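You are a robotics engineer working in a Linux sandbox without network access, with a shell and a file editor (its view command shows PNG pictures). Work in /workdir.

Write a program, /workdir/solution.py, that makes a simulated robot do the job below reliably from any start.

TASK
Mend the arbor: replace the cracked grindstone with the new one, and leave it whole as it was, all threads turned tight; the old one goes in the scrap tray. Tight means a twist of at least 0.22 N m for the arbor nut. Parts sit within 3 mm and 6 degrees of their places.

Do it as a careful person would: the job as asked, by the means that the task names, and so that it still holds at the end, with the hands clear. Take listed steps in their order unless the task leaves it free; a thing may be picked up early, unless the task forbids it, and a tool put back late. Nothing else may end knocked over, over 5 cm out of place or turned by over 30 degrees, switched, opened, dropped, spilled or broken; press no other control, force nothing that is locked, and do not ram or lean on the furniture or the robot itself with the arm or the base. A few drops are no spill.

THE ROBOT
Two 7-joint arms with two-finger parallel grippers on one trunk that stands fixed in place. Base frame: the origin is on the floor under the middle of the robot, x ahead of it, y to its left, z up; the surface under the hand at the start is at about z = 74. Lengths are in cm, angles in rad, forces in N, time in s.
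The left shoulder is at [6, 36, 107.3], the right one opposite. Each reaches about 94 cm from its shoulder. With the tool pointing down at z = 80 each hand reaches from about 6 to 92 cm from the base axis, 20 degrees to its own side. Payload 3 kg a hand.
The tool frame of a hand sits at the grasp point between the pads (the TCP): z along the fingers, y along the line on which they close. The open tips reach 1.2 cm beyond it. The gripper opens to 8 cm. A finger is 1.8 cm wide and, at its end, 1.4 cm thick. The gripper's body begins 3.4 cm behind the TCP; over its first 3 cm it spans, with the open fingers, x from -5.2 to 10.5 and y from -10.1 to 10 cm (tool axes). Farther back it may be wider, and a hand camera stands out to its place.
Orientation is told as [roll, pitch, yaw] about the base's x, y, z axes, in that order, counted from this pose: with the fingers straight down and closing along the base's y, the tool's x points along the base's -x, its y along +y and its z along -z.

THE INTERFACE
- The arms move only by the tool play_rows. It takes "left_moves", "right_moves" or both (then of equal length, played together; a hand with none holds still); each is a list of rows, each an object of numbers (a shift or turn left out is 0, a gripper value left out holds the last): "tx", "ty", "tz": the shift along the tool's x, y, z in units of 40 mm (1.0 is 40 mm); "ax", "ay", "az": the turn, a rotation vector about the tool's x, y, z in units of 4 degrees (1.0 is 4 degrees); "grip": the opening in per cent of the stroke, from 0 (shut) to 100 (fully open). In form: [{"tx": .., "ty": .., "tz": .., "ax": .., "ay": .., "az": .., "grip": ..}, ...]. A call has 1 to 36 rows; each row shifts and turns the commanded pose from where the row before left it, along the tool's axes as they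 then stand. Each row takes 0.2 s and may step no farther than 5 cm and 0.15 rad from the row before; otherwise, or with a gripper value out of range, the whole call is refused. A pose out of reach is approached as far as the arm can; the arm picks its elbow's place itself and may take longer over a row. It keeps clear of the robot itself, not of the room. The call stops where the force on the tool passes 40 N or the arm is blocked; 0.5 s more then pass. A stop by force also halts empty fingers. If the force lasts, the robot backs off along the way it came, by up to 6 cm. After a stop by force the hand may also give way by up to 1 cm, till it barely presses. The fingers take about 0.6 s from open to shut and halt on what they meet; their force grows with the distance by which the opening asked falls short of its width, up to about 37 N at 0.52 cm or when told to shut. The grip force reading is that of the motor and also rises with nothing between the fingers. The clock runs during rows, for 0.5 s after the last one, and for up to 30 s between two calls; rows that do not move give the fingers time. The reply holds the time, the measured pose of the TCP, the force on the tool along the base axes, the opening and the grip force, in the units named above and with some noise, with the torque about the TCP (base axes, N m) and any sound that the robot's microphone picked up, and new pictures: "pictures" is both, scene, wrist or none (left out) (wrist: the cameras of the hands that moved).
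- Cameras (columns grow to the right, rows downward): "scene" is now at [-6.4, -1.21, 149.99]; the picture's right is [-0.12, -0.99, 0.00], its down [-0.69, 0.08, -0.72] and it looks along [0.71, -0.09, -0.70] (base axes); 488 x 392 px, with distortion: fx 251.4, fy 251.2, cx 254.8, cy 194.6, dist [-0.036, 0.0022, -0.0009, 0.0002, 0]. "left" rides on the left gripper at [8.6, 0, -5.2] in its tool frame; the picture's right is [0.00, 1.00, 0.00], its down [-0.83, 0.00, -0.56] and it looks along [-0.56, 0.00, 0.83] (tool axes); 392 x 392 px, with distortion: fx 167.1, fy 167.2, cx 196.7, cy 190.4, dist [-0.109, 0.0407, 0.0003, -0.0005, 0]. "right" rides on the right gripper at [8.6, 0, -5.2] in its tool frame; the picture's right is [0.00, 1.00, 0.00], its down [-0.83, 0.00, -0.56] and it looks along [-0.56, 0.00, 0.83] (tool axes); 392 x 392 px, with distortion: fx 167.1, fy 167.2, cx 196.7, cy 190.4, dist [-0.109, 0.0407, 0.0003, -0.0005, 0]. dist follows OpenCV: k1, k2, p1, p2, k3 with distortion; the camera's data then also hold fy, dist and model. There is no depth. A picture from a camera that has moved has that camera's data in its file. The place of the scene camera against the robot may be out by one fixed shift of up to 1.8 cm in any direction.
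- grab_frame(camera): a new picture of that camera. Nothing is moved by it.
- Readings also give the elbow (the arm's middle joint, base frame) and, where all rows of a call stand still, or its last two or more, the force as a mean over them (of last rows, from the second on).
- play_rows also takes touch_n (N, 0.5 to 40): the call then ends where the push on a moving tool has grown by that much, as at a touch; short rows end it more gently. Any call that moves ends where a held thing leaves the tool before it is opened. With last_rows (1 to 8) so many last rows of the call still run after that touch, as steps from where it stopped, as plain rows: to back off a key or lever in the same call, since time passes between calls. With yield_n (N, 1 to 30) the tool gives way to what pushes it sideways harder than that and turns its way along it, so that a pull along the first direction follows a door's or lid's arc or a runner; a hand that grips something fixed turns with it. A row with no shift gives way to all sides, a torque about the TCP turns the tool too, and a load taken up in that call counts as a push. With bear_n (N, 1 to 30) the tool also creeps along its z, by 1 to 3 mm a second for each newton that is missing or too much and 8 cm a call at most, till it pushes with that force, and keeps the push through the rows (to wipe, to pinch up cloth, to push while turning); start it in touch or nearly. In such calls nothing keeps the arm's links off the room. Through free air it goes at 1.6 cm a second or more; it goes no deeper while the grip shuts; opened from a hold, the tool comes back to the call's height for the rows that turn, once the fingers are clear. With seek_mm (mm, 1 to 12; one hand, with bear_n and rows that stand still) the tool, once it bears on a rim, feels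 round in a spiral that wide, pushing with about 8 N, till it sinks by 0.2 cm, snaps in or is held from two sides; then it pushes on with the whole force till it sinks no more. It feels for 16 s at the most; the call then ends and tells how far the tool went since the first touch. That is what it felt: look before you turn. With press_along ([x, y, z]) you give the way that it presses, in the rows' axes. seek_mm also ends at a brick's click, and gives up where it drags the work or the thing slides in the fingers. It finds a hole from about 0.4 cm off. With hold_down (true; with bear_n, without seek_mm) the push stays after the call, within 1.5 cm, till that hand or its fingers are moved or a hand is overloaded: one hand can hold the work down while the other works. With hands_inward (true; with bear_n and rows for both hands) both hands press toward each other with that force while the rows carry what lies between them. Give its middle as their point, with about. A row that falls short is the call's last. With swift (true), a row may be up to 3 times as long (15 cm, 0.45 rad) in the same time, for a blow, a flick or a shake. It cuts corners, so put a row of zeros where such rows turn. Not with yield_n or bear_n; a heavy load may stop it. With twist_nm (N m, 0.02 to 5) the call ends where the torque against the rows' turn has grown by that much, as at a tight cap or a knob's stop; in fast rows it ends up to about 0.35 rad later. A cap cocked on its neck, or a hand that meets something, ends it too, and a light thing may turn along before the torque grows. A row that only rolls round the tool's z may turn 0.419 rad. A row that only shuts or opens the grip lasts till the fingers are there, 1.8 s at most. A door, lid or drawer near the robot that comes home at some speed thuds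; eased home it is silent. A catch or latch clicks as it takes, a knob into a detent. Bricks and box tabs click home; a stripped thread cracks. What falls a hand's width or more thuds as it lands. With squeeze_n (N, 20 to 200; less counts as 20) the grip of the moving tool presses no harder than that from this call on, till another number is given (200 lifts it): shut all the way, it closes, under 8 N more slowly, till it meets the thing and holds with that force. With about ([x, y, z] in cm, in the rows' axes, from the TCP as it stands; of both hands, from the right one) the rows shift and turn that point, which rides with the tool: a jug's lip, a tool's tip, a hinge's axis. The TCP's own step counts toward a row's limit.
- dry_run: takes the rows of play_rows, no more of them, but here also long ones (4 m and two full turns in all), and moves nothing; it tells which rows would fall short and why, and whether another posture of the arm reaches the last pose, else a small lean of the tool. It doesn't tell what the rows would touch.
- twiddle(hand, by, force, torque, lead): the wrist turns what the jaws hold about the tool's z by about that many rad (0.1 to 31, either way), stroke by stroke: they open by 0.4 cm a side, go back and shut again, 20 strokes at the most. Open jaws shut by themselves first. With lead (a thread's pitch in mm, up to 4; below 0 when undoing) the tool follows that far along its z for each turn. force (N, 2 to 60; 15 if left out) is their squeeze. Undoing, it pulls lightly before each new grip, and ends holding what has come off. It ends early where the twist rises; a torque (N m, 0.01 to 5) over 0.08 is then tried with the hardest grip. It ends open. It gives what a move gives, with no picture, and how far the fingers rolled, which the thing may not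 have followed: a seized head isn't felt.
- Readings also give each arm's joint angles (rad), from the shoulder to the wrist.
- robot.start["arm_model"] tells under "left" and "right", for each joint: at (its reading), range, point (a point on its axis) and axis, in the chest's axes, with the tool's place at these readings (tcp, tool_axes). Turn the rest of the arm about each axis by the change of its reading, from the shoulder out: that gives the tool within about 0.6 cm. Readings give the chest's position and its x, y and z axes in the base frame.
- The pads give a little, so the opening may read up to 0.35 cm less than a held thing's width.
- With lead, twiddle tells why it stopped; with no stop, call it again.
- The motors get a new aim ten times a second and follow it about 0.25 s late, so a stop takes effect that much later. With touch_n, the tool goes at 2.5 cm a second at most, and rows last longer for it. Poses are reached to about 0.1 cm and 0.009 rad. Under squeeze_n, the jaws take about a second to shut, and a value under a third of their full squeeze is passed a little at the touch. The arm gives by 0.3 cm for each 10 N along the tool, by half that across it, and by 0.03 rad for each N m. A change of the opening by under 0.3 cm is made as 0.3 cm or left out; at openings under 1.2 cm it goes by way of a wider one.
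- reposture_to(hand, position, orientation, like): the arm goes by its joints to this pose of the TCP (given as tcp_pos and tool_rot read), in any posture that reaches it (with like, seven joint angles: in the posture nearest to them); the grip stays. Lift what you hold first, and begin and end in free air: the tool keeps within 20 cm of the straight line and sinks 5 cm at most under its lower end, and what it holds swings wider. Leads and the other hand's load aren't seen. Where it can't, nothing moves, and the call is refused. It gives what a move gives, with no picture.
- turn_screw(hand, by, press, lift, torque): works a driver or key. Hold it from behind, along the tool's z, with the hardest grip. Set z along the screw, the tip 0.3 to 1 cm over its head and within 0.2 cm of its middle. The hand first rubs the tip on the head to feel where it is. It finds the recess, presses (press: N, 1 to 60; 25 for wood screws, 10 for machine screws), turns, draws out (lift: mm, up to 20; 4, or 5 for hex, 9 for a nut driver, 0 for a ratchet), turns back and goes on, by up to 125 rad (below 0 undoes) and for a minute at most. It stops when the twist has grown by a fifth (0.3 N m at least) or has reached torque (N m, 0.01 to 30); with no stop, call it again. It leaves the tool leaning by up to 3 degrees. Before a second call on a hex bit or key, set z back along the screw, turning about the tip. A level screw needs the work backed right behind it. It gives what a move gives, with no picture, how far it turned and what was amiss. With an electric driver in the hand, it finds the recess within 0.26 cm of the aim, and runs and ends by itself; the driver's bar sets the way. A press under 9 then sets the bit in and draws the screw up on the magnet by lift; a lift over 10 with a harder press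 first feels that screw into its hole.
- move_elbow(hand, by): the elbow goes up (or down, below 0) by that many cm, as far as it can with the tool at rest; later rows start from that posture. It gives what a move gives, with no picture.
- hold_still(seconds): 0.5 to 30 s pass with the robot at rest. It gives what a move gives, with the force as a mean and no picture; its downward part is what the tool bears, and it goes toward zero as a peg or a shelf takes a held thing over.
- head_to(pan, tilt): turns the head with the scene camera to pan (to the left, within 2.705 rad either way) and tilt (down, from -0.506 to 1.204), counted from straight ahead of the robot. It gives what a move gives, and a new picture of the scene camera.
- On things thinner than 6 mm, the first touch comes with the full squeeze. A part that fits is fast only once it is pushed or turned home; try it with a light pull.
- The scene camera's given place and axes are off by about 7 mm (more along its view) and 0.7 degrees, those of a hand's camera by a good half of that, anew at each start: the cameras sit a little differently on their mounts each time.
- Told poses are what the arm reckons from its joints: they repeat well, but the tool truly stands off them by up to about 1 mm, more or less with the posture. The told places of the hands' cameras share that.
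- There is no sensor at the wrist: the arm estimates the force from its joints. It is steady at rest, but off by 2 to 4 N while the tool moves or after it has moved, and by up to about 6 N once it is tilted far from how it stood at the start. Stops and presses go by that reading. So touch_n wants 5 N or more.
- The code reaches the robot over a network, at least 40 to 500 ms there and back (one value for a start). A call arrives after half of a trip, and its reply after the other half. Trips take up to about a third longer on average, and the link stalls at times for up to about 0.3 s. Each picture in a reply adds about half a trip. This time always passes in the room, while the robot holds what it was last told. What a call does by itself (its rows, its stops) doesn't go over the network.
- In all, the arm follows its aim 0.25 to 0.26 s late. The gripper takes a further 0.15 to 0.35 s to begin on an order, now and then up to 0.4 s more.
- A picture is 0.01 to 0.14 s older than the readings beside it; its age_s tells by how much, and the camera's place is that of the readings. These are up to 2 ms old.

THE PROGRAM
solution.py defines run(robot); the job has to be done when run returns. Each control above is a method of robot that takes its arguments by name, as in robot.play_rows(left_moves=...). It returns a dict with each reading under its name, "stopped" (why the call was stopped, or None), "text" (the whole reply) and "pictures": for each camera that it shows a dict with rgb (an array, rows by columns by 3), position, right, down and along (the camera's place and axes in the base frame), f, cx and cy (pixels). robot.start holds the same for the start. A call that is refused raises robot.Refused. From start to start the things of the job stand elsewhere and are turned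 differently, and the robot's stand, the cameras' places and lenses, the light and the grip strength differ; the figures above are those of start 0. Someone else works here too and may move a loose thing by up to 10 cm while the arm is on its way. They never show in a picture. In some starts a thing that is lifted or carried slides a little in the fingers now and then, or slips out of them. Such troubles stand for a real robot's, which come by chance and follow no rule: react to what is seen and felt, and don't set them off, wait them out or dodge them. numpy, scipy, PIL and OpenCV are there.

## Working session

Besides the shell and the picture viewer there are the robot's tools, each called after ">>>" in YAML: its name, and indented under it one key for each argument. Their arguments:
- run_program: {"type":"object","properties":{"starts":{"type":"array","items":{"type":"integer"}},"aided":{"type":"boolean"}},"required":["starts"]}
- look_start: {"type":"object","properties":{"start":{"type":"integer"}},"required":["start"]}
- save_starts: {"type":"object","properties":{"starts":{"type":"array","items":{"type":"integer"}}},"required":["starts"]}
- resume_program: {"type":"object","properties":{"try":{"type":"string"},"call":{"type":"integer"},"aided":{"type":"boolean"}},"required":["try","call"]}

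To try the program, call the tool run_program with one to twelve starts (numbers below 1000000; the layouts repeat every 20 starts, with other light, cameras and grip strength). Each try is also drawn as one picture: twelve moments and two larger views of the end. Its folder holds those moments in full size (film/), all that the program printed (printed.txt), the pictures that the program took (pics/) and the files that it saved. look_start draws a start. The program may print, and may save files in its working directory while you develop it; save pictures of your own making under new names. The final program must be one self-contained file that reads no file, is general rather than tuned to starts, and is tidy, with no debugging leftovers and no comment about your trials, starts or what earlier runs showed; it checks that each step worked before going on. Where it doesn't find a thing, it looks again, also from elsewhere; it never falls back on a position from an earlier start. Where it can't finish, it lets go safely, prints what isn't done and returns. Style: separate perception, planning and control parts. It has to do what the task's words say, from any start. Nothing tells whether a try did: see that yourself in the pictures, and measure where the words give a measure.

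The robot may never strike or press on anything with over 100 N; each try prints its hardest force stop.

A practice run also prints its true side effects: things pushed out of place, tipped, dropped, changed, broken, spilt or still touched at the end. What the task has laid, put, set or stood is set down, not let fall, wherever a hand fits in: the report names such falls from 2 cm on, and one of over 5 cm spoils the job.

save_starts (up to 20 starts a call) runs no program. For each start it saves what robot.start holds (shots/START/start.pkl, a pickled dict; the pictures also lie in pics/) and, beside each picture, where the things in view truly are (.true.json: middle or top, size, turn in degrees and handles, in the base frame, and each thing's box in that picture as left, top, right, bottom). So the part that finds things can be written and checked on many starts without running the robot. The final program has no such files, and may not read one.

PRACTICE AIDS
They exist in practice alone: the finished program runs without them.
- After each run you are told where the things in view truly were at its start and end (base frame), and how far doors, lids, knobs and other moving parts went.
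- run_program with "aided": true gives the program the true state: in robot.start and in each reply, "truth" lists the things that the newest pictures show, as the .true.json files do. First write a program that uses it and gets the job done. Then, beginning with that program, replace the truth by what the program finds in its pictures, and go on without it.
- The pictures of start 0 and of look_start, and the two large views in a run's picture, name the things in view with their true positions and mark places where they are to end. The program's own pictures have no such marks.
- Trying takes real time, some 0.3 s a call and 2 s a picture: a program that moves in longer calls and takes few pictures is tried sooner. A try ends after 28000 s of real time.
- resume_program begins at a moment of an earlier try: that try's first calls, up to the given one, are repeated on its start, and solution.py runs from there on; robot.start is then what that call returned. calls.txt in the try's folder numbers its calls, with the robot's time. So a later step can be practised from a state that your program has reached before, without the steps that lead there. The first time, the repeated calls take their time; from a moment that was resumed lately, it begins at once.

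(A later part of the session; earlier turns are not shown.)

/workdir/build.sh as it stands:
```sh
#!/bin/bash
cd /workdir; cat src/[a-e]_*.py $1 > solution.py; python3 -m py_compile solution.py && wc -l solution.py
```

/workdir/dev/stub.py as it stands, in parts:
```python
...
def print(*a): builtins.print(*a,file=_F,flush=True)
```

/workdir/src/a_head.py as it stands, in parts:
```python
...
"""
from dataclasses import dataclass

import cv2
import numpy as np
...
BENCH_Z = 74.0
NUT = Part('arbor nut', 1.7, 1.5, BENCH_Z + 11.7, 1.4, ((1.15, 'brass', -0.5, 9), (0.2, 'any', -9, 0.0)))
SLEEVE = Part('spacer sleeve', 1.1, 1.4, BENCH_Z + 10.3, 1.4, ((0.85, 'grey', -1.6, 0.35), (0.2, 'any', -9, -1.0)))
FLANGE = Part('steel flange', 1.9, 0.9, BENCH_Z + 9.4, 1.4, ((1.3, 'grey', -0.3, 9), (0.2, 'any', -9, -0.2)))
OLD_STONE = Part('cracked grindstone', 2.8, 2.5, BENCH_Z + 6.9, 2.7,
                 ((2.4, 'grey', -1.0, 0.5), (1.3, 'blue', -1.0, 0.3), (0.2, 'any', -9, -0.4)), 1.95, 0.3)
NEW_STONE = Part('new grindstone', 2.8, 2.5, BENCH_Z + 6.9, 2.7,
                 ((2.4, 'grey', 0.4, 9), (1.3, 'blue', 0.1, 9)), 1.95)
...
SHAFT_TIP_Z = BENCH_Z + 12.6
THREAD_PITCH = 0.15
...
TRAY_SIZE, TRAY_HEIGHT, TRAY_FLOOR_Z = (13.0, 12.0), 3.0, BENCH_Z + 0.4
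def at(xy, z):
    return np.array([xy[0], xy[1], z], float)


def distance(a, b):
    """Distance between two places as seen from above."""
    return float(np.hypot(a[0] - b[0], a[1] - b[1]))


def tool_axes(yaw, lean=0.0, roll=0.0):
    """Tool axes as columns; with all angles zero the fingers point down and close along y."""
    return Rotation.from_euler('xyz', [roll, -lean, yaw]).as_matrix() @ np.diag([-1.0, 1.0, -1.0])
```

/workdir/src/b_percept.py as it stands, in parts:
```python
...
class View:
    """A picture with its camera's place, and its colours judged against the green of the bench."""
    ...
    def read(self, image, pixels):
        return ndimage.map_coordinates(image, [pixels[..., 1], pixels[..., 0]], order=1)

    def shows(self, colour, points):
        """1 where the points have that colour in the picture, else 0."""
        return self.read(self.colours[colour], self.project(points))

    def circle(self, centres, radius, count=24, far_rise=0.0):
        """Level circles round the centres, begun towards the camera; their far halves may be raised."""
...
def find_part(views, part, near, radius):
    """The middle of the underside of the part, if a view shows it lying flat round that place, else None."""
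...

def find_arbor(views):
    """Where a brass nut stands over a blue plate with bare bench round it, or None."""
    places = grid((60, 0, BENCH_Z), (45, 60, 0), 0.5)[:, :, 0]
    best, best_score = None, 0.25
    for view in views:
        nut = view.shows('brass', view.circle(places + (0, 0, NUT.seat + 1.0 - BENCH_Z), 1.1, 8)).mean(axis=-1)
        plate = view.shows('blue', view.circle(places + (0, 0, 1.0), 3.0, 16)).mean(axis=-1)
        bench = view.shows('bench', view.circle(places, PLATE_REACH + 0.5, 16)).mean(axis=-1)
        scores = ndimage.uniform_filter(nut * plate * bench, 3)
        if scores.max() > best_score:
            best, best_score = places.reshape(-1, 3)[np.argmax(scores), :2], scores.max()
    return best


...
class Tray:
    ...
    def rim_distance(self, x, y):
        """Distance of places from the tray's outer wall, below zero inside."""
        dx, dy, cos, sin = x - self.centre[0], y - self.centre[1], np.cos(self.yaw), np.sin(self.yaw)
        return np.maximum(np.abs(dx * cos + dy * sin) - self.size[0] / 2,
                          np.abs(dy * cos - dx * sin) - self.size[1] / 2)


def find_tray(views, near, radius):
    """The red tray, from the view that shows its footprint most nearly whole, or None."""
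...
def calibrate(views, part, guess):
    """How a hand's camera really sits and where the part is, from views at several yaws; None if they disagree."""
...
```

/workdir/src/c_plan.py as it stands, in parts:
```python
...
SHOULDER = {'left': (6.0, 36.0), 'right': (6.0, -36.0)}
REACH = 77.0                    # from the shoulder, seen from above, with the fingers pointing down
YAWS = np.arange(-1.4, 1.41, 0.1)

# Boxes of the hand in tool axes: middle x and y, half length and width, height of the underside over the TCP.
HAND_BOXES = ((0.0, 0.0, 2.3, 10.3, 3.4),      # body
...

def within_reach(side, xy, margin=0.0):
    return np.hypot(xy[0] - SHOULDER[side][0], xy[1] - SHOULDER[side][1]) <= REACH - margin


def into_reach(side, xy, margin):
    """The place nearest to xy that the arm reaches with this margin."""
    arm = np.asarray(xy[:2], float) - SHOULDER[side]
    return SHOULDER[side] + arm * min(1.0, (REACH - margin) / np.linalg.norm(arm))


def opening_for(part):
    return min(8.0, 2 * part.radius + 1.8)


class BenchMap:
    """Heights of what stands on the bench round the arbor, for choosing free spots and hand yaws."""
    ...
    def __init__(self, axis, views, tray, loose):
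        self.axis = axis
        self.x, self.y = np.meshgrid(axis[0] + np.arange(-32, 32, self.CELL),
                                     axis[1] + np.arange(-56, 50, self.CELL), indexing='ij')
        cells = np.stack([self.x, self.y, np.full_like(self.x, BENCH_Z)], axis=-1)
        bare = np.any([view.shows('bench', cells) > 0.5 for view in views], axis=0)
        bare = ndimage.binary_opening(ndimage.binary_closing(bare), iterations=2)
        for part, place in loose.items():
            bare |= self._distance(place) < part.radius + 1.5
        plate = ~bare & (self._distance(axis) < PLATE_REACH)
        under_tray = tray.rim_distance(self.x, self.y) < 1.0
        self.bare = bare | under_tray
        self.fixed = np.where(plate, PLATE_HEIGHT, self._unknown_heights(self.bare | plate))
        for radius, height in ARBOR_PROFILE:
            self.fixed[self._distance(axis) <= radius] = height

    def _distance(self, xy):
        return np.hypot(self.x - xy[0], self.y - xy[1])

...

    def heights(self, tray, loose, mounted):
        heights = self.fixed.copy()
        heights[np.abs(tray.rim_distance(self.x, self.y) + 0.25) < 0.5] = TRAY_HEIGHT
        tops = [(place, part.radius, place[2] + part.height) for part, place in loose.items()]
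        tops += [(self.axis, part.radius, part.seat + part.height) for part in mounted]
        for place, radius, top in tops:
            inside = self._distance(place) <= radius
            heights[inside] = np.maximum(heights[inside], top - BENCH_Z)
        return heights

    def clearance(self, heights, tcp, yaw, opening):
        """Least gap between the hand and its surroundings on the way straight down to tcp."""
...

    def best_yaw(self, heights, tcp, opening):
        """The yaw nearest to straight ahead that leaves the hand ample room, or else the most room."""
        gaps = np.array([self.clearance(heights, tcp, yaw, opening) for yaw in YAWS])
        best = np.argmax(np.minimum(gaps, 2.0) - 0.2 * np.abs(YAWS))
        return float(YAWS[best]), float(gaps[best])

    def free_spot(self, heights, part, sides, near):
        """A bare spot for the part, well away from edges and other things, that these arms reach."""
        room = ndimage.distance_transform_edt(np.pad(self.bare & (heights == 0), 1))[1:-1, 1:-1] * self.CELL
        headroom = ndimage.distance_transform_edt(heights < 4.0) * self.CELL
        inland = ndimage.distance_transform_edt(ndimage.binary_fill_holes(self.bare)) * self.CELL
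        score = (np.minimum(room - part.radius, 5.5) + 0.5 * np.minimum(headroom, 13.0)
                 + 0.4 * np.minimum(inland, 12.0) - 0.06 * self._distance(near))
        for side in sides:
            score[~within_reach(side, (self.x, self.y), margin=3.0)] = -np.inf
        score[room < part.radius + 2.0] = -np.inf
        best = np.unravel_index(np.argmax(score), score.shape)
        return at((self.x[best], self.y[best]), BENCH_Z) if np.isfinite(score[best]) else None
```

```bash
cd /workdir && python3 - <<'E'
import re
p='src/c_plan.py'; s=open(p).read()
s=s.replace("REACH = 77.0                    # from the shoulder, seen from above, with the fingers pointing down",
"REACH = 78.5                    # from the shoulder, seen from above, with the fingers pointing down")
s=s.replace("YAWS = np.arange(-1.4, 1.41, 0.1)\n","YAWS = np.arange(-1.4, 1.41, 0.1)\nWRIST_RANGE = 1.8               # most yaw of the hand against the bearing of its arm\n")
s=s.replace('''def within_reach(side''','''def bearing(side, xy):
    return float(np.arctan2(xy[1] - SHOULDER[side][1], xy[0] - SHOULDER[side][0]))


def within_reach(side''')
s=s.replace("def into_reach(side, xy, margin):","def into_reach(side, xy, margin=0.0):")
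s=s.replace("under_tray = tray.rim_distance(self.x, self.y) < 1.0","under_tray = tray.rim_distance(self.x, self.y) < 2.5")
s=s.replace('''    def heights(self, tray''','''    def occupy(self, xy, radius):
        """Note that something stands where the bench was taken to be bare."""
        self.fixed[self._distance(xy) <= radius] += 2.0

    def heights(self, tray''')
s=s.replace('''    def best_yaw(self, heights, tcp, opening):
        """The yaw nearest to straight ahead that leaves the hand ample room, or else the most room."""
        gaps = np.array([self.clearance(heights, tcp, yaw, opening) for yaw in YAWS])
        best = np.argmax(np.minimum(gaps, 2.0) - 0.2 * np.abs(YAWS))
        return float(YAWS[best]), float(gaps[best])
''','''    def best_yaw(self, heights, side, tcp, opening):
        """The yaw nearest to straight ahead that leaves the hand ample room, or else the most room."""
        yaws = YAWS[np.abs(YAWS - bearing(side, tcp)) <= WRIST_RANGE]
        gaps = np.array([self.clearance(heights, tcp, yaw, opening) for yaw in yaws])
        return float(yaws[np.argmax(np.minimum(gaps, 2.0) - 0.2 * np.abs(yaws))])
''')
s=s.replace("margin=3.0)] = -np.inf","margin=5.0)] = -np.inf")
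open(p,'w').write(s)
p='src/b_percept.py'; s=open(p).read()
s=s.replace('''def find_arbor(views):''','''def is_bare(view, place, radius):
    """Whether the view shows nothing but bench round that place."""
    rings = [view.circle(place, ring) for ring in np.linspace(0.3, radius, 5)]
    return view.shows('bench', np.array(rings)).mean() > 0.9


def find_arbor(views):''')
open(p,'w').write(s)
p='src/a_head.py'; s=open(p).read()
s=s.replace("from dataclasses import dataclass\n","from dataclasses import dataclass\nfrom functools import partial\n")
open(p,'w').write(s)
E
cat > src/d_arm.py <<'E'


# ======================================================================================================
# Control: one arm
# ======================================================================================================

REST = {'left': (42.0, 38.0), 'right': (42.0, -32.0)}
SURVEY_Z = BENCH_Z + 31         # the hand is above everything on the bench
TRAVEL_Z = SHAFT_TIP_Z + 4.5    # a held part clears the arbor


class Trouble(Exception):
    """The job cannot go on."""


class Slipped(Exception):
    """The part has left the fingers."""


class Arm:
    """Moves a hand to absolute poses by keeping track of the pose that was last commanded."""
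    SQUEEZE = 60.0
    WRIST_GIVE = 0.03           # rad for each N m
    LEG = 12.0                  # longest level move before the elbow is looked after

    def __init__(self, robot, side):
        self.robot, self.side = robot, side
        self.reading = robot.start
        self.holding = None
        self.mount = None
        self._aim_at_measured()

    def _read(self, key):
        return np.array(self.reading[f'{self.side}_{key}'], float)

    @property
    def position(self):
        return self._read('tcp_pos')

    @property
    def axes(self):
        roll, pitch, yaw = self._read('tool_rot')
        return tool_axes(yaw, -pitch, roll)

    @property
    def gap(self):
        return float(self._read('finger_gap'))

    def _aim_at_measured(self):
        _, pitch, self.yaw = self._read('tool_rot')
        self.aim, self.aim_axes, self.lean = self.position, self.axes, -pitch

    def _take_reading(self, reading):
        self.reading = reading
        if self.holding and (self.gap < self.holding.radius or 'left the tool' in (reading['stopped'] or '')):
            self.holding = None
            self._aim_at_measured()
            raise Slipped

    def _play(self, rows, **options):
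        """Play rows and tell whether they were stopped."""
        self._take_reading(self.robot.play_rows(**{f'{self.side}_moves': rows}, **options))
        stopped = bool(self.reading['stopped'])
        if stopped or 'bear_n' in options:
            self._aim_at_measured()
        return stopped

    def move(self, position=None, yaw=None, lean=None, step=3.0, turn=0.12, **options):
        """Go straight to a pose; what is left out stays. Tells whether the move was stopped."""
        start = np.array([*self.aim, self.yaw, self.lean])
        end = np.array([*(self.aim if position is None else position),
                        self.yaw if yaw is None else yaw, self.lean if lean is None else lean])
        count = int(np.ceil(max(np.linalg.norm((end - start)[:3]) / step,
                                np.linalg.norm((end - start)[3:]) / turn, 1)))
        path = np.linspace(start, end, count + 1)[1:]
        for stretch in np.array_split(path, -(-count // 36)):
            rows = []
            for pose in stretch:
                axes = tool_axes(*pose[3:])
                shift = self.aim_axes.T @ (pose[:3] - self.aim) / 4
                swing = Rotation.from_matrix(self.aim_axes.T @ axes).as_rotvec(degrees=True) / 4
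                rows.append(dict(zip(('tx', 'ty', 'tz', 'ax', 'ay', 'az'), map(float, (*shift, *swing)))))
                self.aim, self.aim_axes, (self.yaw, self.lean) = pose[:3], axes, pose[3:]
            if self._play(rows, **options):
                return True
        return False

    def go(self, position, yaw=None, lean=None, within=0.2, **options):
        """Move through free air, and make sure that the hand gets there."""
        yaw, lean = self.yaw if yaw is None else yaw, self.lean if lean is None else lean
        for _ in range(3):
            if self.move(position, yaw, lean, **options):
                raise Trouble(f'the {self.side} arm met something on its way')
            if np.linalg.norm(self.position - position) < within and np.abs(self.axes - self.aim_axes).max() < 0.015:
                return
            self._aim_at_measured()
        if np.linalg.norm(self.position - position) > 1.0:
            raise Trouble(f'the {self.side} arm does not reach {np.round(position, 1)}')

    def rise(self, z, step=2.0):
        if z > self.aim[2] + 0.2:
            self.go(at(self.aim, z), step=step)

    def travel(self, xy, z, yaw):
        """Go up, across and down to a pose, with the fingers pointing down."""
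        self.rise(TRAVEL_Z)
        if z > self.aim[2] + 0.2:
            self.go(at(into_reach(self.side, self.aim, 3.0), z))
        start, height = [*self.aim[:2], self.yaw], max(z, self.aim[2])
        legs = int(distance(self.aim, xy) // self.LEG) + 1
        for x, y, leg_yaw in np.linspace(start, [*xy[:2], yaw], legs + 1)[1:]:
            self.go((x, y, height), leg_yaw, 0.0, step=2.0)
            self._raise_elbow()
        if height > z + 0.2:
            self.go(at(xy, z))

    def _raise_elbow(self):
        """Bring an elbow that has drifted sideways back over the line from shoulder to hand."""
        joints = self._read('joint angles')
        if abs(joints[2]) > 0.3:
            ahead, aim, yaw = bearing(self.side, self.aim), self.aim, self.yaw
            joints[::2] = ahead, 0.0, 0.0, ahead - yaw
            try:
                self._take_reading(self.robot.reposture_to(hand=self.side, position=aim.tolist(),
                                                           orientation=[0.0, 0.0, float(yaw)], like=joints.tolist()))
            except self.robot.Refused:
                return
            self._aim_at_measured()
            self.go(aim, yaw, 0.0)

    def rest(self):
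        self.travel(REST[self.side], SURVEY_Z + 5, 0.0)

    def lower(self, z, overshoot=0.0):
        """Go straight down to the first touch, expected at z; tells how far over z the hand then is."""
        if not (self.aim[2] > z + 1.5 and self.move(at(self.aim, z + 1.0), step=0.5, touch_n=10.0)):
            self.move(at(self.aim, z - overshoot), step=0.15, touch_n=7.0)
        return self.position[2] - z

    def wait(self, seconds, **options):
        self._play([{}] * int(np.ceil(seconds / 0.2)), **options)

    def seek(self):
        """Feel round for the shaft with the held part, and push it down over it."""
        self.wait(0.6, bear_n=8.0, seek_mm=6.0)

    def open(self, width):
        """Open the fingers; tells the clockwise twist that they bore, from how far the wrist springs back."""
        loaded_yaw = self._read('tool_rot')[2]
        self.holding = None
        self._play([{'grip': width / 8 * 100}])
        return (loaded_yaw - self._read('tool_rot')[2]) / self.WRIST_GIVE

    def close_on(self, part):
        """Shut the fingers and tell whether they hold something as wide as the part."""
        self._play([{'grip': 0}], squeeze_n=self.SQUEEZE)
        self.holding = part if -0.4 < self.gap - 2 * part.radius < 0.15 else None
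        return self.holding is not None

    def look(self):
        self.wait(0.2, pictures='wrist')
        return View(self.reading['pictures'][self.side], self.mount)
E
cat > src/e_job.py <<'E'


# ======================================================================================================
# Control: the job
# ======================================================================================================

LOOKOUTS = ((55, -12), (45, -25), (50, 5), (68, -15), (35, -10))
SURVEY_OFFSETS = ((-2, -18), (-8, 0), (-2, 14), (-6, 26), (-18, 12), (-18, -12), (6, -8), (6, 8))
SEARCH_OFFSETS = ((-4, 0), (-4, 9), (-4, -9), (-14, 0), (6, 0), (-10, 18), (-10, -18), (4, 16), (4, -16))
CALIBRATION_POSES = ((0, 4.0, 0.0), (0, 0, -1.0), (0, 0, 1.2), (-4, 0.5, 0.0), (3, 4.0, 0.0), (0, 0, 0.0))
LOOK_HEIGHT = 5.0               # over the gripping pose, for a close look at a part
STROKE = (-1.0, 1.2)            # yaws between which the nut is turned
STROKE_RISE = THREAD_PITCH * (STROKE[1] - STROKE[0]) / (2 * np.pi)
NUT_OPENING = 2 * NUT.radius + 1.1
TIGHT, MOST_TWIST = 0.22, 0.6   # N m
MOST_STROKES = 30
ATTEMPTS = 8


class Job:
    """What is known of the bench, and the steps that change it."""

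    def __init__(self, robot):
        self.robot = robot
        self.right, self.left = Arm(robot, 'right'), Arm(robot, 'left')
        self.axis = self.tray = self.map = None
        self.mounted = {OLD_STONE, FLANGE, SLEEVE, NUT}
        self.loose = {}             # part -> middle of its underside
        self.nut_z = NUT.seat

    def steps(self):
        return [('find the arbor', self.locate_arbor),
                ('find the new grindstone and the scrap tray', self.survey),
                *((f'take off the {part.name}', partial(self.carry, self.right, part, self.park))
                  for part in (NUT, SLEEVE, FLANGE)),
                ('lay the cracked grindstone in the scrap tray', self.scrap),
                *((f'put on the {part.name}', partial(self.carry, self.right, part, self.put_on))
                  for part in (NEW_STONE, FLANGE, SLEEVE, NUT)),
                ('turn the nut tight', self.tighten),
                ('take the hands away', self.right.rest)]

    # ---- looking ----

    def look_from(self, arm, xy):
        arm.travel(into_reach(arm.side, xy, 4.0), SURVEY_Z, 0.0)
        return arm.look()

    def calibrate_on(self, arm, part, guess):
        """Calibrate the hand's camera on a part; gives the part's place, or None if that failed."""
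        views = [arm.look()]
        for dx, dz, yaw in CALIBRATION_POSES:
            arm.go(at(into_reach(arm.side, guess[:2] + (dx, 0), 1.0), TRAVEL_Z + dz), yaw)
            views.append(arm.look())
        arm.mount, place = calibrate(views, part, guess) or (None, None)
        return place

    def locate_arbor(self):
        guess = find_arbor([View(picture) for picture in self.robot.start['pictures'].values()])
        self.left.rest()
        for lookout in LOOKOUTS:
            if guess is None:
                guess = find_arbor([self.look_from(self.right, lookout)])
            if guess is not None:
                guess = find_arbor([self.look_from(self.right, guess - (5, 0))])
            place = None if guess is None else self.calibrate_on(self.right, NUT, at(guess, NUT.seat))
            if place is not None:
                self.axis = place[:2]
                return
            guess = None
        raise Trouble('the arbor is not to be seen')

    def survey(self):
        views = []
        for offset in SURVEY_OFFSETS:
            views.append(self.look_from(self.right, self.axis + offset))
            if len(views) >= 3:
                stone = find_part(views, NEW_STONE, at(self.axis, BENCH_Z), 45)
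                self.tray = find_tray(views, self.axis, 55)
                if stone is not None and self.tray is not None:
                    self.loose[NEW_STONE] = stone
                    self.map = BenchMap(self.axis, views, self.tray, self.loose)
                    return
        raise Trouble('the new grindstone or the scrap tray is not to be seen')

    def search(self, arm, name, near, find):
        """Look from one spot after another round a place, till find makes something of a view."""
        for offset in SEARCH_OFFSETS:
            found = find([self.look_from(arm, near[:2] + offset)])
            if found is not None:
                return found
        raise Trouble(f'the {name} is not to be seen')

    def on_ground(self, xy):
        return at(xy, TRAY_FLOOR_Z if self.tray.rim_distance(*xy[:2]) < 0 else BENCH_Z)

    def heights(self, without):
        loose = {part: place for part, place in self.loose.items() if part != without}
        return self.map.heights(self.tray, loose, self.mounted)

    # ---- moving parts ----

    def carry(self, arm, part, deliver):
        """Take the part from wherever it is and deliver it; fetch it again if it slips."""
        for _ in range(ATTEMPTS):
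            try:
                if not (part in self.mounted and self.lift_off(part)):
                    self.pick_up(arm, part)
                if deliver(arm, part):
                    return
            except Slipped:
                arm.wait(1.0)
                arm.open(opening_for(part))
                self.loose[part] = self.on_ground(arm.position)
                if arm is self.right and distance(arm.position, self.axis) < 2.0:
                    self.mounted.add(part)
        raise Trouble(f'the {part.name} does not stay in the fingers')

    def hover(self, arm, part, place, opening):
        """Go over a place, turned so that the hand has room to come down on it."""
        if not within_reach(arm.side, place, -1.0):
            raise Trouble(f'the {part.name} is out of reach')
        yaw = self.map.best_yaw(self.heights(part), arm.side, place + (0, 0, part.grip), opening)
        arm.travel(place, TRAVEL_Z, yaw)

    def lift_off(self, part):
        """Lift the part off the shaft; tells whether the fingers found it there."""
        arm = self.right
        arm.travel(self.axis, TRAVEL_Z, 0.0)
        if part == NUT:
            found = self.unscrew()
        else:
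            arm.open(opening_for(part))
            arm.lower(part.seat + part.grip)
            found = arm.close_on(part)
        self.mounted.discard(part)
        if not found:
            arm.open(opening_for(part))
            self.loose[part] = self.on_ground(self.axis)
        arm.rise(TRAVEL_Z, step=0.7)
        return found

    def pick_up(self, arm, part):
        for _ in range(ATTEMPTS):
            place = self.loose[part]
            self.hover(arm, part, place, opening_for(part))
            arm.open(opening_for(part))
            seen = find_part([arm.look()], part, place, 14)
            if seen is not None and distance(seen, place) < 1.0:
                arm.lower(place[2] + part.grip + LOOK_HEIGHT)
                seen = find_part([arm.look()], part, place, 3)
            if seen is None:
                seen = self.search(arm, part.name, place, partial(find_part, part=part, near=place, radius=35))
            elif distance(seen, place) < 1.0:
                arm.go(at(seen, arm.aim[2]), within=0.1)
                if arm.lower(seen[2] + part.grip) < 0.4 and arm.close_on(part):
                    del self.loose[part]
                    arm.rise(TRAVEL_Z)
                    return
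                arm.open(opening_for(part))
            self.loose[part] = self.on_ground(seen)
        raise Trouble(f'the fingers get no hold of the {part.name}')

    def lay(self, arm, part, place):
        """Lay the held part down where the hand is over; tells whether nothing was in the way."""
        grip_z = place[2] + part.grip
        arm.go(at(place, grip_z + 4.0), step=1.5)
        if arm.lower(grip_z, overshoot=0.8) > 1.0:
            arm.rise(TRAVEL_Z)
            return False
        arm.open(2 * part.radius + 1.0)
        arm.rise(grip_z + LOOK_HEIGHT)
        seen = find_part([arm.look()], part, place, 4)
        self.loose[part] = place if seen is None else seen
        return True

    def park(self, arm, part, sides=('right',), near=None):
        """Lay the held part on a bare spot of the bench that these arms reach."""
        for _ in range(ATTEMPTS):
            spot = self.map.free_spot(self.heights(part), part, sides, self.axis if near is None else near)
            if spot is None:
                break
            self.hover(arm, part, spot, 2 * part.radius + 1.0)
            if is_bare(arm.look(), spot, part.radius + 1.0) and self.lay(arm, part, spot):
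                return True
            self.map.occupy(spot, part.radius + 1.0)
        raise Trouble(f'there is no room on the bench for the {part.name}')

    def lay_in_tray(self, arm, part):
        """Lay the held part in the tray or, if that is too far, where the other hand can take it."""
        for _ in range(ATTEMPTS):
            centre = self.tray.centre
            if not within_reach(arm.side, centre, -1.5):
                return self.park(arm, part, ('left', 'right'), centre)
            place = at(into_reach(arm.side, centre), TRAY_FLOOR_Z)
            self.hover(arm, part, place, 2 * part.radius + 1.0)
            find = partial(find_tray, near=centre, radius=25)
            self.tray = find([arm.look()]) or self.search(arm, 'scrap tray', centre, find)
            if distance(self.tray.centre, centre) < 0.7:
                self.hover(arm, part, place, 2 * part.radius + 1.0)
                if self.lay(arm, part, place):
                    return True
        raise Trouble(f'the {part.name} does not go into the scrap tray')

    def scrap(self):
        def in_tray():
            return self.tray.rim_distance(*self.loose[OLD_STONE][:2]) < -OLD_STONE.radius + 0.5

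        self.carry(self.right, OLD_STONE, self.lay_in_tray)
        if not in_tray():
            self.right.rest()
            for _ in range(3):
                if self.left.mount is None:
                    place = self.loose[OLD_STONE]
                    find = partial(find_part, part=OLD_STONE, near=place, radius=20)
                    self.calibrate_on(self.left, OLD_STONE, self.search(self.left, OLD_STONE.name, place, find))
            self.carry(self.left, OLD_STONE, self.lay_in_tray)
            self.left.rest()
        if not in_tray():
            raise Trouble('neither hand gets the cracked grindstone into the scrap tray')

    def put_on(self, arm, part):
        """Slide the held part over the shaft; tells whether it went home, else it lies on the bench again."""
        grip_z = (SHAFT_TIP_Z - 0.15 if part == NUT else part.seat) + part.grip
        arm.travel(self.axis, TRAVEL_Z, 0.0)
        arm.go(at(self.axis, SHAFT_TIP_Z + part.grip + 1.0), within=0.08)
        arm.move(at(self.axis, grip_z - 0.6), step=0.15, touch_n=8.0)
        if part == NUT or arm.position[2] > grip_z + 0.8:
            arm.move(arm.aim + (0, 0, 0.4))
            arm.seek()
        if arm.position[2] > grip_z + 0.8:
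            arm.rise(TRAVEL_Z, step=0.7)
            self.park(arm, part)
            return False
        arm.open(opening_for(part))
        self.mounted.add(part)
        if part == NUT:
            self.nut_z = grip_z - part.grip
        return True

    # ---- the nut ----

    def grip_nut(self, yaw):
        """Take hold of the nut at that yaw with the open fingers; tells whether it is there."""
        arm = self.right
        arm.move(at(self.axis, self.nut_z + NUT.grip), step=0.5, touch_n=10.0)
        arm.move(yaw=yaw, turn=0.3)
        return arm.close_on(NUT)

    def unscrew(self):
        """Turn the nut till it comes off in the fingers; tells whether it was on the shaft."""
        arm = self.right
        for stroke in range(MOST_STROKES):
            arm.open(NUT_OPENING)
            if not self.grip_nut(STROKE[0]):
                return False
            before = arm.position, arm.axes
            arm.move(yaw=STROKE[1])
            if self.nut_z < NUT.seat + 2 * STROKE_RISE - 0.01:
                self.axis = felt_centre(before, (arm.position, arm.axes))
            self.nut_z = min(self.nut_z + STROKE_RISE, SHAFT_TIP_Z - 0.15)
            if self.nut_z > SHAFT_TIP_Z - 0.3:
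                z = arm.position[2]
                arm.move(arm.aim + (0, 0, 0.5), step=0.1)
                if arm.position[2] > z + 0.3:
                    return True
                arm.move(arm.aim - (0, 0, 0.5), step=0.25)
        raise Trouble('the nut does not come off')

    def tighten(self):
        """Turn the nut down till two strokes have ended against a firm twist, and see that it is home."""
        arm, firm_strokes = self.right, 0
        arm.open(NUT_OPENING)
        for _ in range(MOST_STROKES):
            if not self.grip_nut(STROKE[1]):
                raise Trouble('the nut is not on the shaft')
            stopped = arm.move(yaw=STROKE[0], twist_nm=MOST_TWIST)
            twist = arm.open(NUT_OPENING)
            self.nut_z = max(self.nut_z - STROKE_RISE, NUT.seat)
            firm_strokes += stopped or twist > TIGHT
            if firm_strokes == 2:
                break
        else:
            raise Trouble('the nut does not get tight')
        arm.travel(self.axis, TRAVEL_Z, 0.0)
        seen, _ = fit_outline(arm.look(), NUT, at(self.axis, NUT.seat), (0, 0, 1.0))
        if abs(seen[2] - NUT.seat) > 0.3:
            raise Trouble('the nut is tight but not at its place')

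    # ---- giving up ----

    def let_go(self):
        """Lay down what a hand holds, and take the hands away, as far as that can be done."""
        for arm in (self.right, self.left):
            part = arm.holding
            with suppress(Trouble, Slipped, self.robot.Refused):
                if part and part not in self.mounted:
                    self.park(arm, part, (arm.side,), arm.position)
            with suppress(Trouble, Slipped, self.robot.Refused):
                if arm.holding and part not in self.mounted:
                    arm.lower(BENCH_Z + part.grip, overshoot=0.8)
                if arm.gap < 7.0:
                    arm.open(min(8.0, arm.gap + 1.2))
                arm.rise(TRAVEL_Z)


def run(robot):
    job = Job(robot)
    steps = job.steps()
    try:
        while steps:
            steps[0][1]()
            del steps[0]
    except (Trouble, Slipped, robot.Refused) as trouble:
        job.let_go()
        print(f'Stopped: {trouble}. Not done: ' + '; '.join(name for name, _ in steps) + '.')
    else:
        print('The arbor is mended.')
E
python3 - <<'E'
p='/workdir/src/a_head.py'; s=open(p).read()
s=s.replace("from dataclasses import dataclass\n","from contextlib import suppress\nfrom dataclasses import dataclass\n")
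open(p,'w').write(s)
p='/workdir/src/b_percept.py'; s=open(p).read()
s+='''

def felt_centre(*poses):
    """The middle of a fixed round thing, from two poses (position, axes) of a hand that grips it."""
    normals = np.array([axes[:2, 1] for _, axes in poses])
    return np.linalg.solve(normals, [normal @ position[:2] for normal, (position, _) in zip(normals, poses)])
'''
open(p,'w').write(s)
E
cat > dev/trace.py <<'E'


# ---- dev trace (logging only) ----
import pickle, sys, builtins, time, traceback
LOG=[]; _F=open('notes.txt','w'); np.set_printoptions(suppress=True,precision=2,linewidth=200)
CALLS=[0]
def note(*a): builtins.print(CALLS[0],*a,file=_F,flush=True)
def _short(x):
    if isinstance(x,Part): return x.name
    if isinstance(x,Arm): return x.side
    if isinstance(x,View): return 'view'
    if isinstance(x,(list,tuple)): return '['+','.join(_short(y) for y in x)+']'
    if isinstance(x,(float,np.floating)): return '%.2f'%x
    if isinstance(x,Tray): return 'Tray%s%s'%(x.centre,x.size)
    if callable(x): return 'fn'
    return str(x)
def _wrap(f,name,skip=0,enter=False):
    def g(*a,**k):
        if enter: note('>',name,*map(_short,a[skip:]))
        try: r=f(*a,**k)
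        except Exception as e:
            if isinstance(e,(Slipped,Trouble)) and not getattr(e,'told',0):
                e.told=1; note('!!',type(e).__name__,e,'in',name,[(A.side,A.position,A.gap,A.reading['stopped']) for A in (JOB.right,JOB.left)])
            raise
        if not enter: note('  ',name,*map(_short,a[skip:]),'->',_short(r))
        return r
    return g
for n in ('find_part','find_arbor','find_tray','calibrate','is_bare','felt_centre'): globals()[n]=_wrap(globals()[n],n,1)
for n in ('carry','search','tighten','scrap','survey'): setattr(Job,n,_wrap(getattr(Job,n),n,1,True))
for n in ('hover','lift_off','pick_up','lay','put_on','unscrew'): setattr(Job,n,_wrap(getattr(Job,n),n,1))
for n in ('lower','seek'): setattr(Arm,n,_wrap(getattr(Arm,n),n,1))
BenchMap.best_yaw=(lambda f:lambda s,h,side,tcp,o:(lambda y:(note('   yaw %.1f gap %.1f'%(y,s.clearance(h,tcp,y,o))),y)[1])(f(s,h,side,tcp,o)))(BenchMap.best_yaw)
_look=Arm.look
def look(self):
    v=_look(self); q=dict(v.picture); q['rgb']=cv2.imencode('.png',q['rgb'])[1]; f=sys._getframe(1)
    LOG.append(dict(pic=q,truth=self.reading.get('truth'),tag=f.f_code.co_name,part=getattr(f.f_locals.get('part'),'name',None),side=self.side,tcp=self.position,axes=self.axes,gap=self.gap,holding=self.holding and self.holding.name,t=self.reading['t'],mount=self.mount,call=CALLS[0]))
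    return v
Arm.look=look
_take=Arm._take_reading
def take(self,r):
    CALLS[0]+=1
    if r['stopped'] and 'touch' not in r['stopped']: note('   STOP',r['stopped'][:90],r[self.side+'_tcp_pos'])
    if 'heard' in r['text']: note('   ',[x for x in r['text'].split('\n') if 'heard' in x])
    ELBOW[0]=min(ELBOW[0],r['right_elbow'][1])
    _take(self,r)
ELBOW=[0]
Arm._take_reading=take
_open=Arm.open
def open_(self,w):
    m=self._read('moment')[2]; r=_open(self,w); n=sys._getframe(1).f_code.co_name
    if n=='tighten': note('   twist %.2f moment %.2f z %.2f'%(r,m-self._read('moment')[2],self.position[2]))
    if n=='put_on': note('   rel',self.position-at(JOB.axis,0))
    return r
Arm.open=open_
_fit=fit_outline
def fit_outline(*a):
    r=_fit(*a)
    if sys._getframe(1).f_code.co_name=='tighten': note('   nut seen',r)
    return r
_init=Job.__init__
def init(self,robot):
    global JOB; JOB=self; _init(self,robot)
Job.__init__=init
_run=run
def run(robot):
    try: _run(robot)
    finally:
        note('END',JOB.right.reading['t'],'elbow',ELBOW,'cpu',time.process_time()); pickle.dump(dict(log=LOG,axis=JOB.axis),open('log.pkl','wb'))
E
./build.sh dev/trace.py
```

```text
944 solution.py
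```

>>> run_program:
  starts: [5,13]
  aided: true

```text
start 5: the program ran to its end; ended at 244 s after 138 calls; force stops 0; side effects: none; picture: runs/024_start5/film.png
truly, at the start (base frame, cm): new grindstone middle [40.1, -40.2, 75.2], turned -126.0 degrees; steel flange middle [46.5, -11.0, 83.8], turned -90.0 degrees; spacer sleeve middle [46.5, -11.0, 85.0], turned -90.0 degrees; arbor nut middle [46.5, -11.0, 86.4], turned -90.0 degrees; cracked grindstone middle [46.5, -11.0, 82.1], turned -90.0 degrees; arbor tray top [42.3, 7.6, 74.4], turned -108.0 degrees; leaflet middle [69.1, -22.0, 87.3], turned -100.0 degrees; scrap tray middle [42.3, 7.6, 75.5], turned -108.0 degrees; dressing stick middle [54.5, 28.5, 74.8], turned -4.0 degrees
truly, at the end (base frame, cm): new grindstone middle [40.1, -40.2, 75.2], turned -126.0 degrees; steel flange middle [46.5, -11.0, 83.8], turned -90.0 degrees; spacer sleeve middle [46.5, -11.0, 85.0], turned -90.0 degrees; arbor nut middle [37.7, -36.1, 75.7], turned -48.0 degrees; cracked grindstone middle [46.5, -11.0, 82.1], turned -90.0 degrees; arbor tray top [42.3, 7.6, 74.4], turned -108.0 degrees; brown mailer right inner wall middle [39.8, 40.6, 74.1], turned to 0.0 degrees (shut 90.0, open 0.0); brown mailer right wall top middle [39.8, 44.5, 74.1], turned to 0.0 degrees (shut 90.0, open 0.0); polish bar middle [39.0, 28.5, 74.8], turned 3.0 degrees; brown mailer right outer wall middle [39.8, 48.5, 74.1], turned to -0.0 degrees (shut 90.0, open 0.0); leaflet middle [69.1, -22.0, 87.3], turned -100.0 degrees; brown mailer right back ear middle [49.2, 49.9, 74.1], turned to 0.0 degrees (shut 90.0, open 0.0); dressing stick middle [54.5, 28.5, 74.8], turned -4.0 degrees; brown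 mailer right front ear middle [30.3, 49.9, 74.1], turned to -0.0 degrees (shut 90.0, open 0.0); brown mailer right lid wing middle [58.7, 50.6, 74.1], turned to 0.0 degrees (shut 90.0, open 0.0); scrap tray middle [42.3, 7.6, 75.5], turned -108.0 degrees
truly, parts that move: brown mailer right inner wall turns from 90 (shut) to 0 (open) degrees: 0 at the start, 0 to 0 on the way, 0 at the end; brown mailer right wall top turns from 90 (shut) to 0 (open) degrees: 0 at the start, 0 to 0 on the way, 0 at the end; brown mailer right outer wall turns from 90 (shut) to 0 (open) degrees: -0 at the start, -0 to -0 on the way, -0 at the end; brown mailer right back ear turns from 90 (shut) to 0 (open) degrees: 0 at the start, 0 to 0 on the way, 0 at the end; brown mailer right lid wing turns from 90 (shut) to 0 (open) degrees: 0 at the start, 0 to 0 on the way, 0 at the end; brown mailer right front ear turns from 90 (shut) to 0 (open) degrees: -0 at the start, -0 to -0 on the way, -0 at the end
Stopped: the right arm met something on its way. Not done: take off the arbor nut; take off the spacer sleeve; take off the steel flange; lay the cracked grindstone in the scrap tray; put on the new grindstone; put on the steel flange; put on the spacer sleeve; put on the arbor nut; turn the nut tight; take the hands away.

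start 13: the program ran to its end; ended at 642 s after 329 calls; force stops 1, the hardest at 40 N; side effects: none; picture: runs/024_start13/film.png
truly, at the start (base frame, cm): new grindstone middle [74.1, -27.6, 75.2], turned -179.0 degrees; steel flange middle [76.5, -11.0, 83.8], turned -90.0 degrees; arbor nut middle [76.5, -11.0, 86.4], turned -90.0 degrees; cracked grindstone middle [76.5, -11.0, 82.1], turned -90.0 degrees; arbor tray top [81.2, 10.5, 74.4], turned -112.0 degrees; polish bar middle [69.0, 28.5, 74.8], turned 3.0 degrees; scrap tray middle [81.2, 10.5, 75.5], turned -112.0 degrees
truly, at the end (base frame, cm): new grindstone middle [76.5, -10.9, 82.2], turned -173.0 degrees; steel flange middle [76.5, -11.0, 83.9], turned -83.0 degrees; spacer sleeve middle [76.6, -11.0, 85.0], turned -71.0 degrees; arbor nut middle [65.4, -0.2, 74.7], turned -65.0 degrees; cracked grindstone middle [80.5, 11.1, 75.6], turned -78.0 degrees; arbor tray top [81.2, 10.5, 74.4], turned -112.0 degrees; scrap tray middle [81.2, 10.5, 75.5], turned -112.0 degrees; leaflet middle [106.0, -7.1, 87.3], turned -105.0 degrees; brown mailer right front ear middle [60.3, 49.9, 74.1], turned to -0.0 degrees (shut 90.0, open 0.0); polish bar middle [69.0, 28.5, 74.8], turned 3.0 degrees; dressing stick middle [84.5, 28.5, 74.8], turned -4.0 degrees
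truly, parts that move: brown mailer right inner wall turns from 90 (shut) to 0 (open) degrees: 0 at the start, 0 to 0 on the way, 0 at the end; brown mailer right front ear turns from 90 (shut) to 0 (open) degrees: -0 at the start, -0 to -0 on the way, -0 at the end; brown mailer right wall top turns from 90 (shut) to 0 (open) degrees: 0 at the start, 0 to 0 on the way, 0 at the end; brown mailer right outer wall turns from 90 (shut) to 0 (open) degrees: -0 at the start, -0 to -0 on the way, -0 at the end; brown mailer right back ear turns from 90 (shut) to 0 (open) degrees: 0 at the start, 0 to 0 on the way, 0 at the end; brown mailer right lid wing turns from 90 (shut) to 0 (open) degrees: 0 at the start, 0 to 0 on the way, 0 at the end
Stopped: the nut is not on the shaft. Not done: turn the nut tight; take the hands away.
```

```bash
cd /workdir && cut -c1-260 runs/024_start5/notes.txt; echo; cut -c1-260 runs/024_start13/notes.txt
```

```text
0    find_arbor -> [45.  -9.5]
12    find_arbor -> [ 46.5 -11. ]
25    calibrate arbor nut [ 46.5 -11.   85.7] -> [[ 0.17 -0.12  0.29 -0.    0.    0.  ],[ 46.56 -11.    85.7 ]]
25 > survey
35    find_part new grindstone [ 46.56 -11.    74.  ] 45 -> [ 40.3  -40.16  74.  ]
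35    find_tray [ 46.56 -11.  ] 55 -> Tray[42.38  7.66][13.16 12.14]
35 > carry right arbor nut fn
43    felt_centre [[ 46.56 -10.85  87.11],[[-0.37 -0.93  0.  ]
 [-0.93  0.37  0.  ]
 [-0.    0.   -1.  ]]] -> [ 46.51 -10.99]
48    felt_centre [[ 46.51 -10.92  87.21],[[-0.37 -0.93 -0.  ]
 [-0.93  0.37  0.  ]
 [-0.    0.   -1.  ]]] -> [ 46.49 -10.97]
120    unscrew -> True
122    lift_off arbor nut -> True
122    yaw 0.0 gap 6.2
123    STOP stopped in row 5 (right hand): the held thing left the tool; the commanded pose is now the [41.45, -16.01, 91.2]
123     ['heard: thud']
123 !! Slipped  in hover [('right', array([ 41.45, -16.01,  91.2 ]), 0.0, 'stopped in row 5 (right hand): the held thing left the tool; the commanded pose is now the measured one'), ('left', array([ 41.97,  37.99, 109.99]), 7.99, None)]
125    yaw 0.0 gap 0.3
128    hover right arbor nut [ 41.44 -16.01  74.  ] 5.20 -> None
130    find_part arbor nut [ 41.44 -16.01  74.  ] 14 -> None
130 > search right arbor nut [ 41.44 -16.01  74.  ] fn
133    find_part -> None
135    find_part -> None
137    STOP stopped in row 5 (right hand): the arm was blocked (forearm on something outside); the com [37.47, -21.24, 104.94]
137 !! Trouble the right arm met something on its way in search [('right', array([ 37.47, -21.24, 104.94]), 5.18, 'stopped in row 5 (right hand): the arm was blocked (forearm on something outside); the commanded pose is now the measured one'), ('left', array([
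138 END 244.1 elbow [-41.3] cpu 6.236918135

0    find_arbor -> [ 76. -11.]
8    find_arbor -> [ 76. -11.]
21    calibrate arbor nut [ 76.  -11.   85.7] -> [[-0.06  0.23 -0.25 -0.    0.    0.  ],[ 76.49 -11.1   85.7 ]]
21 > survey
31    find_part new grindstone [ 76.49 -11.1   74.  ] 45 -> [ 74.28 -27.7   74.  ]
31    find_tray [ 76.49 -11.1 ] 55 -> Tray[81.36 10.8 ][13.08 12.11]
31 > carry right arbor nut fn
39    felt_centre [[ 76.55 -10.94  87.16],[[-0.37 -0.93  0.  ]
 [-0.93  0.37  0.  ]
 [-0.   -0.   -1.  ]]] -> [ 76.51 -11.03]
44    felt_centre [[ 76.52 -10.99  87.25],[[-0.37 -0.93  0.  ]
 [-0.93  0.37  0.  ]
 [-0.   -0.   -1.  ]]] -> [ 76.51 -11.02]
116    unscrew -> True
118    lift_off arbor nut -> True
118    yaw 0.0 gap 6.0
120    hover right arbor nut [65.49 -0.1  74.  ] 4.40 -> None
121    is_bare [65.49 -0.1  74.  ] 2.70 -> True
124    STOP stopped in row 10 (right hand): the force on the tool changed by as much as was asked; the [65.52, -0.12, 75.44]
124    lower 75.40 -> 0.04
127    find_part arbor nut [65.49 -0.1  74.  ] 4 -> [65.44 -0.2  74.  ]
127    lay right arbor nut [65.49 -0.1  74.  ] -> True
127 > carry right spacer sleeve fn
133    lower 85.70 -> -0.09
135    lift_off spacer sleeve -> True
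135    yaw 0.0 gap 4.2
137    hover right spacer sleeve [ 65.49 -22.1   74.  ] 3.20 -> None
138    is_bare [ 65.49 -22.1   74.  ] 2.10 -> True
141    STOP stopped in row 11 (right hand): the force on the tool changed by as much as was asked; the [65.51, -22.14, 75.31]
141    lower 75.40 -> -0.09
144    find_part spacer sleeve [ 65.49 -22.1   74.  ] 4 -> [ 65.53 -22.17  74.  ]
144    lay right spacer sleeve [ 65.49 -22.1   74.  ] -> True
144 > carry right steel flange fn
150    lower 84.80 -> 0.06
152    lift_off steel flange -> True
152    yaw 0.0 gap 2.8
154    hover right steel flange [ 64.49 -30.6   74.  ] 4.80 -> None
155    is_bare [ 64.49 -30.6   74.  ] 2.90 -> True
158    STOP stopped in row 10 (right hand): the force on the tool changed by as much as was asked; the [64.43, -30.56, 75.47]
158    lower 75.40 -> 0.07
161    find_part steel flange [ 64.49 -30.6   74.  ] 4 -> [ 64.47 -30.62  74.  ]
161    lay right steel flange [ 64.49 -30.6   74.  ] -> True
161 > scrap
161 > carry right cracked grindstone fn
167    lower 83.60 -> -0.07
169    lift_off cracked grindstone -> True
169    yaw 0.0 gap 3.2
173    hover right cracked grindstone [63.49  9.4  74.  ] 6.60 -> None
174    is_bare [63.49  9.4  74.  ] 3.80 -> True
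177    STOP stopped in row 11 (right hand): the force on the tool changed by as much as was asked; the [63.46, 9.48, 76.66]
177    lower 76.70 -> -0.04
180    find_part cracked grindstone [63.49  9.4  74.  ] 4 -> [63.51  9.39 74.  ]
180    lay right cracked grindstone [63.49  9.4  74.  ] -> True
187 > search left cracked grindstone [63.51  9.39 74.  ] fn
192    find_part -> [62.88  9.3  74.  ]
206    calibrate cracked grindstone [62.88  9.3  74.  ] -> [[ 0.06  0.14  1.04 -0.    0.   -0.  ],[63.48  9.47 74.  ]]
206 > carry left cracked grindstone fn
206    yaw 0.0 gap 2.9
207    hover left cracked grindstone [63.51  9.39 74.  ] 7.40 -> None
209    find_part cracked grindstone [63.51  9.39 74.  ] 14 -> [63.5   9.46 74.  ]
211    lower 81.70 -> 0.07
212    find_part cracked grindstone [63.51  9.39 74.  ] 3 -> [63.54  9.43 74.  ]
215    lower 76.70 -> 0.12
217    pick_up left cracked grindstone -> None
217    yaw 0.1 gap 1.3
219    hover left cracked grindstone [80.45 11.11 74.4 ] 6.60 -> None
220    find_tray -> Tray[81.31 10.4 ][13.24 12.2 ]
220    yaw 0.2 gap 1.1
221    hover left cracked grindstone [80.45 11.11 74.4 ] 6.60 -> None
224    STOP stopped in row 11 (left hand): the force on the tool changed by as much as was asked; the  [80.58, 11.16, 77.21]
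224    lower 77.10 -> 0.11
227    find_part cracked grindstone [80.45 11.11 74.4 ] 4 -> [80.5  11.18 74.4 ]
227    lay left cracked grindstone [80.45 11.11 74.4 ] -> True
233 > carry right new grindstone fn
233    yaw 0.0 gap 4.8
237    hover right new grindstone [ 74.28 -27.7   74.  ] 7.40 -> None
239    find_part new grindstone [ 74.28 -27.7   74.  ] 14 -> [ 74.13 -27.59  74.  ]
241    lower 81.70 -> 0.05
242    find_part new grindstone [ 74.28 -27.7   74.  ] 3 -> [ 74.11 -27.68  74.  ]
246    lower 76.70 -> 0.06
248    pick_up right new grindstone -> None
253    STOP stopped in row 23 (right hand): the force on the tool changed by as much as was asked; the [76.55, -10.98, 83.68]
254    rel [ 0.04  0.04 83.68]
254    put_on right new grindstone -> True
254 > carry right steel flange fn
254    yaw 0.0 gap 2.4
257    hover right steel flange [ 64.47 -30.62  74.  ] 5.60 -> None
259    find_part steel flange [ 64.47 -30.62  74.  ] 14 -> [ 64.59 -30.59  74.  ]
261    lower 80.40 -> 0.25
262    find_part steel flange [ 64.47 -30.62  74.  ] 3 -> [ 64.46 -30.59  74.  ]
267    lower 75.40 -> 0.07
269    pick_up right steel flange -> None
275    STOP stopped in row 31 (right hand): the force on the tool changed by as much as was asked; the [76.51, -10.96, 84.9]
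276    rel [ 0.    0.06 84.9 ]
276    put_on right steel flange -> True
276 > carry right spacer sleeve fn
276    yaw 0.0 gap 6.2
279    hover right spacer sleeve [ 65.53 -22.17  74.  ] 4.00 -> None
281    find_part spacer sleeve [ 65.53 -22.17  74.  ] 14 -> [ 65.54 -22.19  74.  ]
283    lower 80.40 -> 0.05
284    find_part spacer sleeve [ 65.53 -22.17  74.  ] 3 -> [ 65.53 -22.17  74.  ]
287    lower 75.40 -> 0.07
289    pick_up right spacer sleeve -> None
296    STOP stopped in row 26 (right hand): the force on the tool changed by as much as was asked; the [76.59, -11.01, 85.78]
297    rel [-0.03  0.03 85.77]
297    put_on right spacer sleeve -> True
297 > carry right arbor nut fn
297    yaw 0.0 gap 5.6
300    hover right arbor nut [65.44 -0.2  74.  ] 5.20 -> None
302    find_part arbor nut [65.44 -0.2  74.  ] 14 -> [65.46 -0.17 74.  ]
304    lower 80.40 -> 0.15
305    find_part arbor nut [65.44 -0.2  74.  ] 3 -> [65.44 -0.21 74.  ]
310    lower 75.40 -> 0.04
311    STOP stopped in row 1 (right hand): the force on the tool passed its limit at 40 N (the reading [65.46, -0.19, 75.46]
312    pick_up right arbor nut -> None
320    seek -> None
321    rel [ 0.01 -0.47 85.51]
321    put_on right arbor nut -> True
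321 > tighten
322    twist 0.00 moment -0.02 z 85.53
325 !! Trouble the nut is not on the shaft in tighten [('right', array([ 76.43, -11.23,  87.39]), 0.92, None), ('left', array([ 41.96,  37.96, 109.96]), 6.64, None)]
329 END 640.7 elbow [-39.6] cpu 8.897283635
```

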